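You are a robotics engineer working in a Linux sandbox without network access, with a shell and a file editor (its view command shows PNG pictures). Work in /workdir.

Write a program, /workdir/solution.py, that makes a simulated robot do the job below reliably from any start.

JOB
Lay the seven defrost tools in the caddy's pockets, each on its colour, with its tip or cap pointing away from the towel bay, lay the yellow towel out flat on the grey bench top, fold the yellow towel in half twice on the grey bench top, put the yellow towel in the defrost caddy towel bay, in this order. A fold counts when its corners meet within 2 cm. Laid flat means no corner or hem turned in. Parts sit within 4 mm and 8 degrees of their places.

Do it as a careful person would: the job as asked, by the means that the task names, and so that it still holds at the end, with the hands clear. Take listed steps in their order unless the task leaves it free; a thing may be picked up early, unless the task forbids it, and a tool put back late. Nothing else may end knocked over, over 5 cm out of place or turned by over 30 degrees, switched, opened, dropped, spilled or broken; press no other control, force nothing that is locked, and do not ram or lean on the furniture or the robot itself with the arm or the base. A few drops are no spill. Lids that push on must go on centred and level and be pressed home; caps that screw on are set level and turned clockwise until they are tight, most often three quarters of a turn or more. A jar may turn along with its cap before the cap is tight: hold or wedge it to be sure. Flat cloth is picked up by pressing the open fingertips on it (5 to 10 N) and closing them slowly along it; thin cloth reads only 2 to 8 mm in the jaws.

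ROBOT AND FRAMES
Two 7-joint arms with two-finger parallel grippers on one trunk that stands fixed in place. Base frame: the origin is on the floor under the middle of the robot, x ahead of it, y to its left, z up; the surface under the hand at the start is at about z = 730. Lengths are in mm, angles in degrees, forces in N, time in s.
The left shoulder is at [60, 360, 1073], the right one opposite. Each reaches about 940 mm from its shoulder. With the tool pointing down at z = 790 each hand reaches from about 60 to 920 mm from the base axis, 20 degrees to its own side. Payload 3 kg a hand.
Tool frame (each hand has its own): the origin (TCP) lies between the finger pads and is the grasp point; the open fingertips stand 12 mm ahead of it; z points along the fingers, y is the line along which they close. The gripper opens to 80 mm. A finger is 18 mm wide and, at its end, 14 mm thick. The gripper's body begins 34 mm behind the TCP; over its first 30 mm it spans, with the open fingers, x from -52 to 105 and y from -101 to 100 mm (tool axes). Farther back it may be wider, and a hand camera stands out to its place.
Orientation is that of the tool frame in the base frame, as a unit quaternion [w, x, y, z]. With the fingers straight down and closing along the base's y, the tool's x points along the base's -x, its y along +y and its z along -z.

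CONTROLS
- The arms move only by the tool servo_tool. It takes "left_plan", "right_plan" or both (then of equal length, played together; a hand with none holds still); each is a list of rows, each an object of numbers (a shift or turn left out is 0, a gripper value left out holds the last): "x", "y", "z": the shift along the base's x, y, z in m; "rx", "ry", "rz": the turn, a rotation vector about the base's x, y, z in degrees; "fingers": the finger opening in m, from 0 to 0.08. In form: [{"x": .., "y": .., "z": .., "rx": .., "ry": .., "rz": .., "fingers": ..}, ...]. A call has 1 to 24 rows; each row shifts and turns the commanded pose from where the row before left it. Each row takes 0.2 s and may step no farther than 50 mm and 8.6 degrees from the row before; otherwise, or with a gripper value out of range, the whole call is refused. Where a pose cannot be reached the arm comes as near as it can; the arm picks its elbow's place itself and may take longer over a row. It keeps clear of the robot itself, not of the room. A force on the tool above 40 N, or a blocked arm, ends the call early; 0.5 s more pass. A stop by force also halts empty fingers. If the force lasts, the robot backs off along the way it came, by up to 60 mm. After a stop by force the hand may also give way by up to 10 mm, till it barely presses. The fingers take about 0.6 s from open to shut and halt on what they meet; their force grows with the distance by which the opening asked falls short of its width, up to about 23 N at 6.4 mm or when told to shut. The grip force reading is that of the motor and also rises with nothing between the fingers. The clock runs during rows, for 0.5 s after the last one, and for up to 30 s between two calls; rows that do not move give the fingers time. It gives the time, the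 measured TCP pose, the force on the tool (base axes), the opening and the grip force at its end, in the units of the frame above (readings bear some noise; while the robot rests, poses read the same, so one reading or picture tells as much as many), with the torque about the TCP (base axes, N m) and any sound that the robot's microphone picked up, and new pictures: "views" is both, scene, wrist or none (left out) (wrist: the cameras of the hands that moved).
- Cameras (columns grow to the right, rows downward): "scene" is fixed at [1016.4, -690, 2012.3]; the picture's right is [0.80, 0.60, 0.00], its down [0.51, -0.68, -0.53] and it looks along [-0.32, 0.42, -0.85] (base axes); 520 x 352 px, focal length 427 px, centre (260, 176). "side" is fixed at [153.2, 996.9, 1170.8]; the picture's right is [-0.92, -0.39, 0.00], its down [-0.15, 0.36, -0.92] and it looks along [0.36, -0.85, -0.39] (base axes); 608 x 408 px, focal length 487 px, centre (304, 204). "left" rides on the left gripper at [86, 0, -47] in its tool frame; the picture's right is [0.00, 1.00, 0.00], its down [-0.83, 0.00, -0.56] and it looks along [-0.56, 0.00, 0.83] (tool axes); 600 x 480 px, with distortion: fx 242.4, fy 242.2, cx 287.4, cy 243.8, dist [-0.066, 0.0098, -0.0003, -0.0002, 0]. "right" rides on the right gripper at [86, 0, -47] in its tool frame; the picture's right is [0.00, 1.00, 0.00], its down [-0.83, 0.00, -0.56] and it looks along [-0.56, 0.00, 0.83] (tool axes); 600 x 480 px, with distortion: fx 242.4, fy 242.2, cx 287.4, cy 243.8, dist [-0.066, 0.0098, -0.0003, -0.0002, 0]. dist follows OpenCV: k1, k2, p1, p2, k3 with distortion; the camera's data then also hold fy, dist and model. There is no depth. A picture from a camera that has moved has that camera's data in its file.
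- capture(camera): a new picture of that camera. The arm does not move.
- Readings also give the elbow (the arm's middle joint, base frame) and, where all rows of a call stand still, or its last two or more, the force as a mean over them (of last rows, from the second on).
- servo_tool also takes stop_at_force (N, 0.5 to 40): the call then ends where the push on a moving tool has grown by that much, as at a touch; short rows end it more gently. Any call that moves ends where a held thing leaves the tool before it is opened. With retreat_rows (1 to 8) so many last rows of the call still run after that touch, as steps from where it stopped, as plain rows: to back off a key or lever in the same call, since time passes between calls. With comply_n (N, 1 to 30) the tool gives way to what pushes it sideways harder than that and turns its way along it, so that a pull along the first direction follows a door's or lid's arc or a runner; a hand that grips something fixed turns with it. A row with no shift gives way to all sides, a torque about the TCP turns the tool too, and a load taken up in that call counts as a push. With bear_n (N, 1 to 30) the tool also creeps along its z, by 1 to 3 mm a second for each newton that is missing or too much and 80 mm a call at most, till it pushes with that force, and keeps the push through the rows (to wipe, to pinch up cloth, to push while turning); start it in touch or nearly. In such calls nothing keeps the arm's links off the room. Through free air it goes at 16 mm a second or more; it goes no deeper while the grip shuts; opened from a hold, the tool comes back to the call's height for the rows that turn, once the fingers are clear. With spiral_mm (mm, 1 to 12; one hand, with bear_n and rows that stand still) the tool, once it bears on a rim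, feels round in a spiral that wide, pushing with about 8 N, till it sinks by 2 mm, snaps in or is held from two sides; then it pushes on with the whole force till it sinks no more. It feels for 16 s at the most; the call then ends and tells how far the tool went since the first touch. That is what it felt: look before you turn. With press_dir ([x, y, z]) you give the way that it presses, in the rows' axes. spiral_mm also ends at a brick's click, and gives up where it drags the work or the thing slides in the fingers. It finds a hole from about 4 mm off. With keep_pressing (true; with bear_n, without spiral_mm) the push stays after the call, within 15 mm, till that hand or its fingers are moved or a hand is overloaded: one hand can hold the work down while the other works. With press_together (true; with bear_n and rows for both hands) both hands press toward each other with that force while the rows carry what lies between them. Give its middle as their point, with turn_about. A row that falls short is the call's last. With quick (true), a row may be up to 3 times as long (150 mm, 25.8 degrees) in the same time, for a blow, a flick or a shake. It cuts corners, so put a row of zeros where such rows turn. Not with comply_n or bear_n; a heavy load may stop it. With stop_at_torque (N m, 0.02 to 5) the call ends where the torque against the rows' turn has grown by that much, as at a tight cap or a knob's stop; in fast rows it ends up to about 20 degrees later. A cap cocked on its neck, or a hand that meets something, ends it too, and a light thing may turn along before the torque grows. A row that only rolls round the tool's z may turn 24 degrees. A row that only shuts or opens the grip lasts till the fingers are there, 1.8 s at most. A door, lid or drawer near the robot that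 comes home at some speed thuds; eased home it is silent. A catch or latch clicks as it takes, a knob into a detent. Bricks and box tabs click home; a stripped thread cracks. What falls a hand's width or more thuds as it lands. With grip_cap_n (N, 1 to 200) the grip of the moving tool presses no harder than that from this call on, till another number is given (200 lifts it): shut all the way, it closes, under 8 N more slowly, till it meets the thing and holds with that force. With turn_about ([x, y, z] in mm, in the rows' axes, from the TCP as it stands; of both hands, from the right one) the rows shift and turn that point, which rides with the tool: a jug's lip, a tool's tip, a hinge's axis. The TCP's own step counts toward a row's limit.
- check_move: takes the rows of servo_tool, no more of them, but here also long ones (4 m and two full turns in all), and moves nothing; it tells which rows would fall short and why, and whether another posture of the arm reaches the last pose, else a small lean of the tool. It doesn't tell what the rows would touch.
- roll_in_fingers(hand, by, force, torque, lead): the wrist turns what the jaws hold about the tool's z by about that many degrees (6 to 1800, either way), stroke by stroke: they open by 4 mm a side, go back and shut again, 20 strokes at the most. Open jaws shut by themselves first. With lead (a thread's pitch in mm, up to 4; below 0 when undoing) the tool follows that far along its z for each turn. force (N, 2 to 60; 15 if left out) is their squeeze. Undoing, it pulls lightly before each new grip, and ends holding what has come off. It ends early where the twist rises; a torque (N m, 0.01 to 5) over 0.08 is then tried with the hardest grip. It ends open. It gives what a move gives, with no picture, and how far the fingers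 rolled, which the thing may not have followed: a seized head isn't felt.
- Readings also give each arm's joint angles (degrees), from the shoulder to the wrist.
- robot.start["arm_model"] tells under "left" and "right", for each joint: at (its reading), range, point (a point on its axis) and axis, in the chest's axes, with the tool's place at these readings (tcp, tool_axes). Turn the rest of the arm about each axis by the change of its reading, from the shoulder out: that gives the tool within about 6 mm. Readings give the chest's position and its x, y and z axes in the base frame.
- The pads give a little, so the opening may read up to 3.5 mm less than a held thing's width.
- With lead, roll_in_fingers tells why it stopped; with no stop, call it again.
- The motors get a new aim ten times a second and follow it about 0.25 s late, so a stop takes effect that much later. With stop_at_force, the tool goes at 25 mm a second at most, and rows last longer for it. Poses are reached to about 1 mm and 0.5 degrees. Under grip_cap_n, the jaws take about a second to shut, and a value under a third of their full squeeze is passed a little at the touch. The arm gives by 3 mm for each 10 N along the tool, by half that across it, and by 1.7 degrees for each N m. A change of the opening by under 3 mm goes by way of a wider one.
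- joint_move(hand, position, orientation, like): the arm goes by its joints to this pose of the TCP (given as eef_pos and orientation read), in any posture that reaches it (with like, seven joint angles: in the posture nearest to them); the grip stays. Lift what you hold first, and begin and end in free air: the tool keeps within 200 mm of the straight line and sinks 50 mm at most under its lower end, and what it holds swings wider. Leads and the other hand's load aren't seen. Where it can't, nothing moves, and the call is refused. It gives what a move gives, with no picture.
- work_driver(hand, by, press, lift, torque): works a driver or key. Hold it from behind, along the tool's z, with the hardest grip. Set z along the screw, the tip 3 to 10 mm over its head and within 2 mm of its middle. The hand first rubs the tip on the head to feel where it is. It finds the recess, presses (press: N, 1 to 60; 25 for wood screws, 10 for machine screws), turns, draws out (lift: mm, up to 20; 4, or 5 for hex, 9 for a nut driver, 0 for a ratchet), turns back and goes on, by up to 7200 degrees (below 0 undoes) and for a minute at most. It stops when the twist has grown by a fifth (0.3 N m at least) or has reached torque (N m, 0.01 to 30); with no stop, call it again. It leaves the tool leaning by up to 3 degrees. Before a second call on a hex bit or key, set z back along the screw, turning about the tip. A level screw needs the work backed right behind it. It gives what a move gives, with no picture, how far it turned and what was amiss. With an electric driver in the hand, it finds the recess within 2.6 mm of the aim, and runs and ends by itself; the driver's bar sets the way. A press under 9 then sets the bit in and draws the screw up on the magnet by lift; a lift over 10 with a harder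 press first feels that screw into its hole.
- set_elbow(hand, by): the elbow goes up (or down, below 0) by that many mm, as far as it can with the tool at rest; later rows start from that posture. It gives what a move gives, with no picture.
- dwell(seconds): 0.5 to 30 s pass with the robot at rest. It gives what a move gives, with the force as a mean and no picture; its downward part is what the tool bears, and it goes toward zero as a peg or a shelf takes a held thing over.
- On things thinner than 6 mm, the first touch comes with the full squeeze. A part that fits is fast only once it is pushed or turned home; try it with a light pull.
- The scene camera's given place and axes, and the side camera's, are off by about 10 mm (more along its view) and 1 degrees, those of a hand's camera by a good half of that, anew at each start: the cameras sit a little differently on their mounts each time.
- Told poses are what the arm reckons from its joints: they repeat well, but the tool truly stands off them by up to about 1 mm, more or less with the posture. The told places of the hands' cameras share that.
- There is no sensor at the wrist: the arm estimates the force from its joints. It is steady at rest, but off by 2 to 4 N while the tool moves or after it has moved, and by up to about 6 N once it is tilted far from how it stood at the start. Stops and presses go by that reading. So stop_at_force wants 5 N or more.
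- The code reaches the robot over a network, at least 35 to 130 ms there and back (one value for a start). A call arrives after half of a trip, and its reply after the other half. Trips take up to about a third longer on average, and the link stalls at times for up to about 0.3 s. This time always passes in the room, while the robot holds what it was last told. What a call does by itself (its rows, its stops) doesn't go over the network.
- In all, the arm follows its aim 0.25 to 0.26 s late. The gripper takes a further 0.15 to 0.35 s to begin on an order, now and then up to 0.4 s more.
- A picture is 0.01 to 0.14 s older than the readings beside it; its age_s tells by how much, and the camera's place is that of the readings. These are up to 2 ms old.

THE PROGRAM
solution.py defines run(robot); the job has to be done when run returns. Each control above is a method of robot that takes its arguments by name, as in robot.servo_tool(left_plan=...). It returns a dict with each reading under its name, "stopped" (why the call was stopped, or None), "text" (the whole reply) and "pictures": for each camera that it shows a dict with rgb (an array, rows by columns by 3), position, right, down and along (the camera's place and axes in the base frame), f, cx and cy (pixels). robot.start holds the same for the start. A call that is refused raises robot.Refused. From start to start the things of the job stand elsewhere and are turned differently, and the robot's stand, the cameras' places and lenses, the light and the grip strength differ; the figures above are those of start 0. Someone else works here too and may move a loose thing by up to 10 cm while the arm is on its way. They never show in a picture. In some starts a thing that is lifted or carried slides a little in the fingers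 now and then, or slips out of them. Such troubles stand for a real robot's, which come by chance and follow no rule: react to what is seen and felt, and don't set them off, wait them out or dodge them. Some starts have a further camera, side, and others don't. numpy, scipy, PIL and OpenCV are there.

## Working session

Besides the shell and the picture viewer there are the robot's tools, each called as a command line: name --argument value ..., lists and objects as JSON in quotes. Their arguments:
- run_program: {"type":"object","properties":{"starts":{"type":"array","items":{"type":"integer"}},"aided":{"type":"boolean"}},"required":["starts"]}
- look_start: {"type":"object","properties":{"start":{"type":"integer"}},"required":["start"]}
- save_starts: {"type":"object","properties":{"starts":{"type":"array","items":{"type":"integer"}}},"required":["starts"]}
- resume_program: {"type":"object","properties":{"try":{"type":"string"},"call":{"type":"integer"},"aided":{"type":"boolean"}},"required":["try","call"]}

Start 0 reads:
time: 0.0
left_eef_pos: [473.2, 199.6, 1085.2]
left_orientation: [0.0, 0.0, 1.0, 0.0]
left_contact_force: [0.0, 0.0, 0.0]
left_ft_torque: [0.0, 0.0, 0.0]
left_opening: 80.1
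left_grasp_force: 0.0
left_joint angles: [12.3, -18.8, 8.3, 136.5, 3.0, 62.2, 18.8]
left_elbow: [32.9, 353.8, 1397.8]
right_eef_pos: [537.1, -192.8, 1030.4]
right_orientation: [0.0, -0.001, 1.0, 0.0]
right_contact_force: [0.0, 0.0, 0.0]
right_ft_torque: [0.0, 0.0, 0.0]
right_opening: 80.1
right_grasp_force: 0.1
right_joint angles: [14.2, -4.6, 5.1, 130.2, 0.5, 54.3, 18.9]
right_elbow: [112.9, -339.0, 1395.1]
chest position: [0.0, 0.0, 1073.1]
chest axes: [[1.0, 0.0004, 0.0], [-0.0004, 1.0, 0.0], [0.0, 0.0, 1.0]]
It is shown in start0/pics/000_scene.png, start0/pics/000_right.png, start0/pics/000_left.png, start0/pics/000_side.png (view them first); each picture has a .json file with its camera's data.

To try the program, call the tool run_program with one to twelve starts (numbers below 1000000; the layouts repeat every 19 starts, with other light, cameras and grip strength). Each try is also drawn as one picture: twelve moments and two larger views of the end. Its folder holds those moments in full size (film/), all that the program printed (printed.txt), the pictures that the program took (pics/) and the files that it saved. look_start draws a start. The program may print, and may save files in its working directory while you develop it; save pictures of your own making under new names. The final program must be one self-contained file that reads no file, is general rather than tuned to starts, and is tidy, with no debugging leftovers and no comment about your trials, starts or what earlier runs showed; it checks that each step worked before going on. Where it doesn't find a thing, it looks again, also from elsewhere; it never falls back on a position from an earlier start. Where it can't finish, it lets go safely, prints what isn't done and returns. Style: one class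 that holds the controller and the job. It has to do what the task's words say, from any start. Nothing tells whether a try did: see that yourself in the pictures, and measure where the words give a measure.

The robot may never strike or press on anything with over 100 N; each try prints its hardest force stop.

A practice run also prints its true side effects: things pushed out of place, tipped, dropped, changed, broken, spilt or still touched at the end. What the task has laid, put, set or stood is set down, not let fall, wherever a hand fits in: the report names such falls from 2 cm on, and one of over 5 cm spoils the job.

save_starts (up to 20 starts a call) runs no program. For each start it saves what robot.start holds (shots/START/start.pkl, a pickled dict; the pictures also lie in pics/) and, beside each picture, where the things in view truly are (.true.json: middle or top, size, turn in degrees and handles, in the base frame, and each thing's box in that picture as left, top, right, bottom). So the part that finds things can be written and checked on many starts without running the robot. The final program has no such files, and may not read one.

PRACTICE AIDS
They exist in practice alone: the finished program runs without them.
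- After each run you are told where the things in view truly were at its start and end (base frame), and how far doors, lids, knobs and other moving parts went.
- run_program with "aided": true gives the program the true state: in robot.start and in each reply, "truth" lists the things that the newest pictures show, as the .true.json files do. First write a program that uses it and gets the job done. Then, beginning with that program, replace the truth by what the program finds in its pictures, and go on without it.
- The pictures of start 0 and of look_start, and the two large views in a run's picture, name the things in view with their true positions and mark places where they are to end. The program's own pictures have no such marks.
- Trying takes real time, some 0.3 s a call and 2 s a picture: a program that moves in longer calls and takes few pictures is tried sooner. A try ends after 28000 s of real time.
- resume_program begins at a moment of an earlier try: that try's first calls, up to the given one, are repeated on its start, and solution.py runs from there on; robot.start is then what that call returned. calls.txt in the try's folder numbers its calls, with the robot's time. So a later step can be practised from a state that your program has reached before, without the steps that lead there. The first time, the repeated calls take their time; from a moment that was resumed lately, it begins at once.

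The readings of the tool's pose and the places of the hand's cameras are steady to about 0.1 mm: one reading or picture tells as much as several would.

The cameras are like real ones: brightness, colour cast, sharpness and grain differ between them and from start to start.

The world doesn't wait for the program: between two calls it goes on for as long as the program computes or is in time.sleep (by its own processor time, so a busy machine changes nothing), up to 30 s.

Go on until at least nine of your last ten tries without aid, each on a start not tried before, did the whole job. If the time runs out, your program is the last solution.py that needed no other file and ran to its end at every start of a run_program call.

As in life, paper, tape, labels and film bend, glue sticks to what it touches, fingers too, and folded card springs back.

```bash
cd /workdir; ls -laR . | head -50; nproc; free -g; python3 -c "import numpy, scipy, cv2, PIL; print(numpy.__version__, scipy.__version__, cv2.__version__, PIL.__version__)"; python3 --version
```

```text
.:
total 16
drwxr-xr-x  4 agent agent 4096 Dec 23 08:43 .
drwxr-xr-x 22 root  root  4096 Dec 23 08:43 ..
drwxr-xr-x  2 agent agent 4096 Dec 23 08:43 pics
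drwxr-xr-x  3 agent agent 4096 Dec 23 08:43 start0

./pics:
total 8
drwxr-xr-x 2 agent agent 4096 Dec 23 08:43 .
drwxr-xr-x 4 agent agent 4096 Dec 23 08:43 ..

./start0:
total 12
drwxr-xr-x 3 agent agent 4096 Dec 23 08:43 .
drwxr-xr-x 4 agent agent 4096 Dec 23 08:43 ..
drwxr-xr-x 2 agent agent 4096 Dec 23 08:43 pics

./start0/pics:
total 1452
drwxr-xr-x 2 agent agent   4096 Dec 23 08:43 .
drwxr-xr-x 3 agent agent   4096 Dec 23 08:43 ..
-rw-r--r-- 1 agent agent    273 Jan  1  1970 000_left.json
-rw-r--r-- 1 agent agent 359778 Jan  1  1970 000_left.png
-rw-r--r-- 1 agent agent    272 Jan  1  1970 000_right.json
-rw-r--r-- 1 agent agent 394865 Jan  1  1970 000_right.png
-rw-r--r-- 1 agent agent    197 Jan  1  1970 000_scene.json
-rw-r--r-- 1 agent agent 326614 Jan  1  1970 000_scene.png
-rw-r--r-- 1 agent agent    197 Jan  1  1970 000_side.json
-rw-r--r-- 1 agent agent 374139 Jan  1  1970 000_side.png
2
               total        used        free      shared  buff/cache   available
Mem:               3           0           3           0           0           3
Swap:              0           0           0
2.3.5 1.16.1 4.12.0 12.3.0
Python 3.13.15
```

View /workdir/start0/pics/000_scene.png

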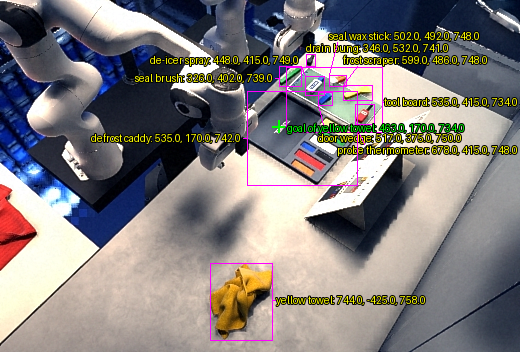

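View /workdir/start0/pics/000_right.png

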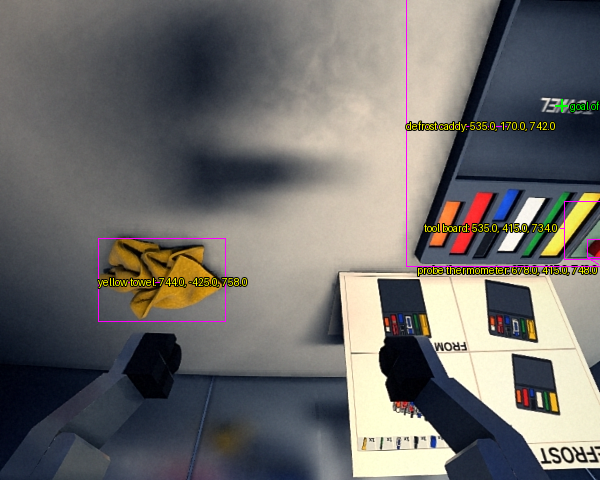

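View /workdir/start0/pics/000_left.png

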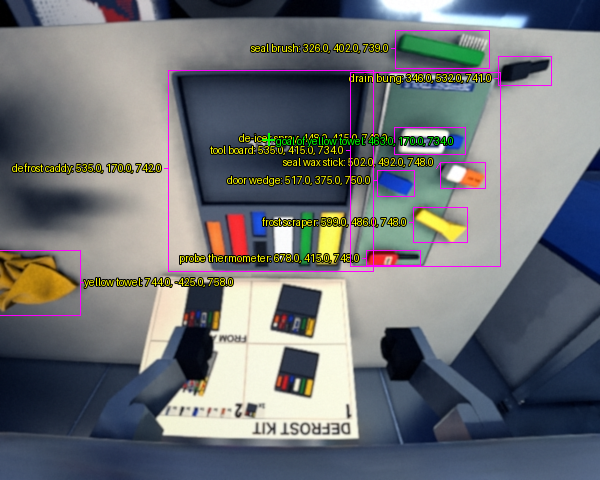

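View /workdir/start0/pics/000_side.png

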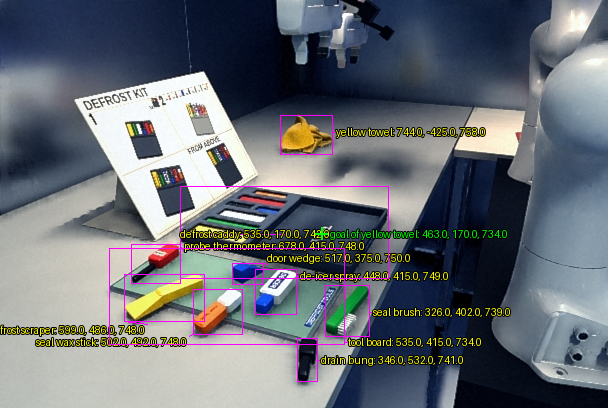

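save_starts --starts '[0,1,2,3,4,5,6,7,8,9,10,11,12,13,14,15,16,17,18]'

```text
shots/0: start.pkl, pics/000_scene.true.json, pics/000_right.true.json, pics/000_left.true.json, pics/000_side.true.json
shots/1: start.pkl, pics/000_scene.true.json, pics/000_right.true.json, pics/000_left.true.json, pics/000_side.true.json
shots/2: start.pkl, pics/000_scene.true.json, pics/000_right.true.json, pics/000_left.true.json, pics/000_side.true.json
shots/3: start.pkl, pics/000_scene.true.json, pics/000_right.true.json, pics/000_left.true.json, pics/000_side.true.json
shots/4: start.pkl, pics/000_scene.true.json, pics/000_right.true.json, pics/000_left.true.json, pics/000_side.true.json
shots/5: start.pkl, pics/000_scene.true.json, pics/000_right.true.json, pics/000_left.true.json, pics/000_side.true.json
shots/6: start.pkl, pics/000_scene.true.json, pics/000_right.true.json, pics/000_left.true.json, pics/000_side.true.json
shots/7: start.pkl, pics/000_scene.true.json, pics/000_right.true.json, pics/000_left.true.json, pics/000_side.true.json
shots/8: start.pkl, pics/000_scene.true.json, pics/000_right.true.json, pics/000_left.true.json, pics/000_side.true.json
shots/9: start.pkl, pics/000_scene.true.json, pics/000_right.true.json, pics/000_left.true.json, pics/000_side.true.json
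shots/10: start.pkl, pics/000_scene.true.json, pics/000_right.true.json, pics/000_left.true.json, pics/000_side.true.json
shots/11: start.pkl, pics/000_scene.true.json, pics/000_right.true.json, pics/000_left.true.json, pics/000_side.true.json
shots/12: start.pkl, pics/000_scene.true.json, pics/000_right.true.json, pics/000_left.true.json, pics/000_side.true.json
shots/13: start.pkl, pics/000_scene.true.json, pics/000_right.true.json, pics/000_left.true.json, pics/000_side.true.json
shots/14: start.pkl, pics/000_scene.true.json, pics/000_right.true.json, pics/000_left.true.json, pics/000_side.true.json
shots/15: start.pkl, pics/000_scene.true.json, pics/000_right.true.json, pics/000_left.true.json, pics/000_side.true.json
shots/16: start.pkl, pics/000_scene.true.json, pics/000_right.true.json, pics/000_left.true.json, pics/000_side.true.json
shots/17: start.pkl, pics/000_scene.true.json, pics/000_right.true.json, pics/000_left.true.json, pics/000_side.true.json
shots/18: start.pkl, pics/000_scene.true.json, pics/000_right.true.json, pics/000_left.true.json, pics/000_side.true.json
```

```bash
cd /workdir; cat start0/pics/*.json; which gcc g++ cc; pip list 2>/dev/null
```

```text
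{"position": [387.5, 200.4, 1132.7], "right": [-0.0001, 1.0, 0.0009], "down": [0.8267, -0.0005, 0.5625], "along": [0.5625, 0.0008, -0.8267], "f": 242.4, "cx": 287.4, "cy": 243.8, "fy": 242.2, "dist": [-0.066, 0.0098, -0.0003, -0.0002, 0], "model": "radial", "age_s": 0.032}{"position": [452.2, -192.8, 1078.0], "right": [-0.0009, 1.0, 0.0004], "down": [0.8269, 0.0005, 0.5622], "along": [0.5622, 0.0009, -0.8269], "f": 242.4, "cx": 287.4, "cy": 243.8, "fy": 242.2, "dist": [-0.066, 0.0098, -0.0003, -0.0002, 0], "model": "radial", "age_s": 0.04}{"position": [1016.4, -690.0, 2012.3], "right": [0.8013, 0.5983, 0.0], "down": [0.5073, -0.6794, -0.5301], "along": [-0.3172, 0.4248, -0.8479], "f": 426.7, "cx": 260.0, "cy": 176.0, "age_s": 0.074}{"position": [153.2, 996.9, 1170.8], "right": [-0.9215, -0.3883, 0.0], "down": [-0.1511, 0.3587, -0.9212], "along": [0.3577, -0.8489, -0.3892], "f": 486.7, "cx": 304.0, "cy": 204.0, "age_s": 0.061}which: no gcc in (/usr/local/sbin:/usr/local/bin:/usr/sbin:/usr/bin:/sbin:/bin)
which: no g++ in (/usr/local/sbin:/usr/local/bin:/usr/sbin:/usr/bin:/sbin:/bin)
which: no cc in (/usr/local/sbin:/usr/local/bin:/usr/sbin:/usr/bin:/sbin:/bin)
```

```bash
cd /workdir; ls -la shots/0 shots/0/pics; python3 -c "
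import pickle, json
d=pickle.load(open('shots/0/start.pkl','rb'))
for k,v in d.items():
    if k=='pictures':
        for c,p in v.items():
            print(c,{a:(b.shape if hasattr(b,'shape') else b) for a,b in p.items()})
    else: print(k,':',v)
"; cat shots/0/pics/000_left.true.json; echo; cat shots/0/pics/000_scene.true.json
```

```text
shots/0:
total 2968
drwxr-xr-x  3 agent agent    4096 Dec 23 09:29 .
drwxr-xr-x 21 agent agent    4096 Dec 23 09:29 ..
drwxr-xr-x  2 agent agent    4096 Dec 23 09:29 pics
-rw-r--r--  1 agent agent 3026570 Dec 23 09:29 start.pkl

shots/0/pics:
total 1496
drwxr-xr-x 2 agent agent   4096 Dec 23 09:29 .
drwxr-xr-x 3 agent agent   4096 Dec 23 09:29 ..
-rw-r--r-- 1 agent agent    273 Jan  1  1970 000_left.json
-rw-r--r-- 1 agent agent 358345 Jan  1  1970 000_left.png
-rw-r--r-- 1 agent agent   2114 Jan  1  1970 000_left.true.json
-rw-r--r-- 1 agent agent    272 Jan  1  1970 000_right.json
-rw-r--r-- 1 agent agent 415882 Jan  1  1970 000_right.png
-rw-r--r-- 1 agent agent   1946 Jan  1  1970 000_right.true.json
-rw-r--r-- 1 agent agent    197 Jan  1  1970 000_scene.json
-rw-r--r-- 1 agent agent 328406 Jan  1  1970 000_scene.png
-rw-r--r-- 1 agent agent   2109 Jan  1  1970 000_scene.true.json
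-rw-r--r-- 1 agent agent    197 Jan  1  1970 000_side.json
-rw-r--r-- 1 agent agent 377897 Jan  1  1970 000_side.png
-rw-r--r-- 1 agent agent   2121 Jan  1  1970 000_side.true.json
stopped : None
text : time: 0.0
left_eef_pos: [473.2, 199.6, 1085.2]
left_orientation: [0.0, 0.0, 1.0, 0.0]
left_contact_force: [0.0, 0.0, 0.0]
left_ft_torque: [0.0, 0.0, 0.0]
left_opening: 80.1
left_grasp_force: 0.0
left_joint angles: [12.3, -18.8, 8.3, 136.5, 3.0, 62.2, 18.8]
left_elbow: [32.9, 353.8, 1397.8]
right_eef_pos: [537.1, -192.8, 1030.4]
right_orientation: [0.0, -0.001, 1.0, 0.0]
right_contact_force: [0.0, 0.0, 0.0]
right_ft_torque: [0.0, 0.0, 0.0]
right_opening: 80.1
right_grasp_force: 0.1
right_joint angles: [14.2, -4.6, 5.1, 130.2, 0.5, 54.3, 18.9]
right_elbow: [112.9, -339.0, 1395.1]
chest position: [0.0, 0.0, 1073.1]
chest axes: [[1.0, 0.0004, 0.0], [-0.0004, 1.0, 0.0], [0.0, 0.0, 1.0]]
time : 0.0
left_eef_pos : [473.2, 199.6, 1085.2]
left_orientation : [0.0, 0.0, 1.0, 0.0]
left_contact_force : [0.0, 0.0, 0.0]
left_ft_torque : [0.0, 0.0, 0.0]
left_opening : 80.1
left_grasp_force : 0.0
left_joint angles : [12.3, -18.8, 8.3, 136.5, 3.0, 62.2, 18.8]
left_elbow : [32.9, 353.8, 1397.8]
right_eef_pos : [537.1, -192.8, 1030.4]
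right_orientation : [0.0, -0.001, 1.0, 0.0]
right_contact_force : [0.0, 0.0, 0.0]
right_ft_torque : [0.0, 0.0, 0.0]
right_opening : 80.1
right_grasp_force : 0.1
right_joint angles : [14.2, -4.6, 5.1, 130.2, 0.5, 54.3, 18.9]
right_elbow : [112.9, -339.0, 1395.1]
chest position : [0.0, 0.0, 1073.1]
chest axes : [[1.0, 0.0004, 0.0], [-0.0004, 1.0, 0.0], [0.0, 0.0, 1.0]]
scene {'position': (3,), 'right': (3,), 'down': (3,), 'along': (3,), 'f': 426.7, 'cx': 260.0, 'cy': 176.0, 'age_s': 0.074, 'rgb': (352, 520, 3)}
right {'position': (3,), 'right': (3,), 'down': (3,), 'along': (3,), 'f': 242.4, 'cx': 287.4, 'cy': 243.8, 'fy': 242.2, 'dist': (5,), 'model': 'radial', 'age_s': 0.04, 'rgb': (480, 600, 3)}
left {'position': (3,), 'right': (3,), 'down': (3,), 'along': (3,), 'f': 242.4, 'cx': 287.4, 'cy': 243.8, 'fy': 242.2, 'dist': (5,), 'model': 'radial', 'age_s': 0.032, 'rgb': (480, 600, 3)}
side {'position': (3,), 'right': (3,), 'down': (3,), 'along': (3,), 'f': 486.7, 'cx': 304.0, 'cy': 204.0, 'age_s': 0.061, 'rgb': (408, 608, 3)}
arm_model : {'left': {'at': [12.31, -18.85, 8.33, 136.5, 2.99, 62.17, 18.8], 'range': [[-164.0, 164.0], [-99.0, 99.0], [-164.0, 164.0], [6.0, 174.0], [-164.0, 164.0], [-33.0, 179.0], [-209.0, 119.0]], 'point': [[60.0, 360.0, 0.0], [60.0, 360.0, 0.0], [-39.7, 381.8, 299.1], [33.2, 353.6, 325.4], [389.7, 227.7, 219.1], [389.7, 227.7, 219.1], [473.1, 199.4, 112.2]], 'axis': [[0.0, 0.0, -1.0], [0.2132, 0.977, 0.0], [0.3156, -0.0689, -0.9464], [0.345, 0.9374, 0.0468], [-0.8374, 0.2849, 0.4665], [0.3224, 0.9466, 0.0007], [-0.0005, -0.0005, 1.0]], 'slides': [False, False, False, False, False, False, False], 'tcp': [473.1, 199.5, 12.2], 'tool_axes': [[-1.0, 0.0001, -0.0005], [0.0001, 1.0, 0.0005], [0.0005, 0.0005, -1.0]]}, 'right': {'at': [14.21, -4.55, 5.05,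 130.24, 0.5, 54.29, 18.92], 'range': [[-164.0, 164.0], [-99.0, 99.0], [-164.0, 164.0], [6.0, 174.0], [-164.0, 164.0], [-33.0, 179.0], [-209.0, 119.0]], 'point': [[60.0, -360.0, 0.0], [60.0, -360.0, 0.0], [35.7, -366.2, 315.0], [113.3, -339.0, 321.5], [453.5, -221.4, 164.4], [453.5, -221.4, 164.4], [536.8, -192.8, 57.4]], 'axis': [[0.0, 0.0, 1.0], [-0.2454, 0.9694, 0.0], [-0.0769, -0.0195, 0.9968], [-0.3296, 0.9441, -0.007], [0.768, 0.2638, -0.5836], [-0.3248, 0.9458, 0.0001], [0.0002, 0.0001, -1.0]], 'slides': [False, False, False, False, False, False, False], 'tcp': [536.8, -192.8, -42.6], 'tool_axes': [[-1.0, -0.0006, -0.0002], [-0.0006, 1.0, 0.0001], [0.0002, 0.0001, -1.0]]}}
{"time_s": 0.0, "things": [{"name": "frost scraper", "centre": [599.0, 486.0, 748.0], "size": [40.0, 120.0, 20.0], "yaw": -26.0, "tilt": 0, "foot_top_z": [738.0, 758.0], "box": [413, 207, 467, 242]}, {"name": "seal brush", "centre": [326.0, 402.0, 739.0], "size": [18.0, 120.0, 30.0], "yaw": 167.0, "tilt": 90, "foot_top_z": [730.0, 748.0], "box": [395, 30, 489, 68]}, {"name": "de-icer spray", "centre": [448.0, 415.0, 749.0], "size": [34.0, 100.0, 22.0], "yaw": 0.0, "tilt": 0, "foot_top_z": [738.0, 760.0], "box": [394, 127, 465, 154]}, {"name": "drain bung", "centre": [346.0, 532.0, 741.0], "size": [22.0, 60.0, 22.0], "yaw": 14.0, "tilt": 0, "foot_top_z": [730.0, 752.0], "box": [498, 56, 551, 85]}, {"name": "door wedge", "centre": [517.0, 375.0, 750.0], "size": [22.0, 50.0, 24.0], "yaw": 163.0, "tilt": 0, "foot_top_z": [738.0, 762.0], "box": [377, 170, 414, 196]}, {"name": "probe thermometer", "centre": [678.0, 415.0, 748.0], "size": [28.0, 110.0, 20.0], "yaw": 0.0, "tilt": 0, "foot_top_z": [738.0, 758.0], "box": [366, 250, 420, 265]}, {"name": "seal wax stick", "centre": [502.0, 492.0, 748.0], "size":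 [24.0, 80.0, 20.0], "yaw": 165.0, "tilt": 12, "foot_top_z": [729.0, 766.0], "box": [440, 162, 485, 188]}, {"name": "yellow towel", "centre": [744.0, -425.0, 758.0], "corners": [[680.0, -487.0, 738.0], [787.0, -548.0, 733.0], [774.0, -313.0, 733.0], [692.0, -334.0, 736.0]], "top_z": 825.0, "own_corners": [[692.0, -334.0, 736.0], [745.0, -450.0, 733.0], [787.0, -548.0, 733.0], [691.0, -367.0, 760.0]], "lies_open": 0.19, "box": [-18, 250, 80, 315]}, {"name": "grey bench top", "top": [725.0, -275.0, 730.0], "size": [2010.0, 830.0], "yaw": -90.0}, {"name": "defrost caddy towel bay", "top": [463.0, 170.0, 734.0], "size": [252.0, 190.0], "yaw": -90.0}, {"name": "defrost caddy", "centre": [535.0, 170.0, 742.0], "size": [270.0, 350.0, 24.0], "yaw": -90.0, "tilt": 0, "foot_top_z": [730.0, 754.0], "box": [168, 70, 373, 271]}, {"name": "tool board", "centre": [535.0, 415.0, 734.0], "size": [160.0, 350.0, 8.0], "yaw": -90.0, "tilt": 0, "foot_top_z": [730.0, 738.0], "box": [350, 72, 500, 266]}]}
{"time_s": 0.0, "things": [{"name": "frost scraper", "centre": [599.0, 486.0, 748.0], "size": [40.0, 120.0, 20.0], "yaw": -26.0, "tilt": 0, "foot_top_z": [738.0, 758.0], "box": [343, 85, 372, 100]}, {"name": "seal brush", "centre": [326.0, 402.0, 739.0], "size": [18.0, 120.0, 30.0], "yaw": 167.0, "tilt": 90, "foot_top_z": [730.0, 748.0], "box": [279, 66, 301, 86]}, {"name": "de-icer spray", "centre": [448.0, 415.0, 749.0], "size": [34.0, 100.0, 22.0], "yaw": 0.0, "tilt": 0, "foot_top_z": [738.0, 760.0], "box": [305, 76, 324, 95]}, {"name": "drain bung", "centre": [346.0, 532.0, 741.0], "size": [22.0, 60.0, 22.0], "yaw": 14.0, "tilt": 0, "foot_top_z": [730.0, 752.0], "box": [306, 54, 315, 66]}, {"name": "door wedge", "centre": [517.0, 375.0, 750.0], "size": [22.0, 50.0, 24.0], "yaw": 163.0, "tilt":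 0, "foot_top_z": [738.0, 762.0], "box": [318, 92, 332, 105]}, {"name": "probe thermometer", "centre": [678.0, 415.0, 748.0], "size": [28.0, 110.0, 20.0], "yaw": 0.0, "tilt": 0, "foot_top_z": [738.0, 758.0], "box": [355, 104, 374, 124]}, {"name": "seal wax stick", "centre": [502.0, 492.0, 748.0], "size": [24.0, 80.0, 20.0], "yaw": 165.0, "tilt": 12, "foot_top_z": [729.0, 766.0], "box": [329, 75, 346, 86]}, {"name": "yellow towel", "centre": [744.0, -425.0, 758.0], "corners": [[680.0, -487.0, 738.0], [787.0, -548.0, 733.0], [774.0, -313.0, 733.0], [692.0, -334.0, 736.0]], "top_z": 825.0, "own_corners": [[692.0, -334.0, 736.0], [745.0, -450.0, 733.0], [787.0, -548.0, 733.0], [691.0, -367.0, 760.0]], "lies_open": 0.19, "box": [210, 263, 272, 340]}, {"name": "grey bench top", "top": [725.0, -275.0, 730.0], "size": [2010.0, 830.0], "yaw": -90.0}, {"name": "defrost caddy towel bay", "top": [463.0, 170.0, 734.0], "size": [252.0, 190.0], "yaw": -90.0}, {"name": "defrost caddy", "centre": [535.0, 170.0, 742.0], "size": [270.0, 350.0, 24.0], "yaw": -90.0, "tilt": 0, "foot_top_z": [730.0, 754.0], "box": [247, 91, 357, 185]}, {"name": "tool board", "centre": [535.0, 415.0, 734.0], "size": [160.0, 350.0, 8.0], "yaw": -90.0, "tilt": 0, "foot_top_z": [730.0, 738.0], "box": [286, 67, 382, 132]}]}
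```

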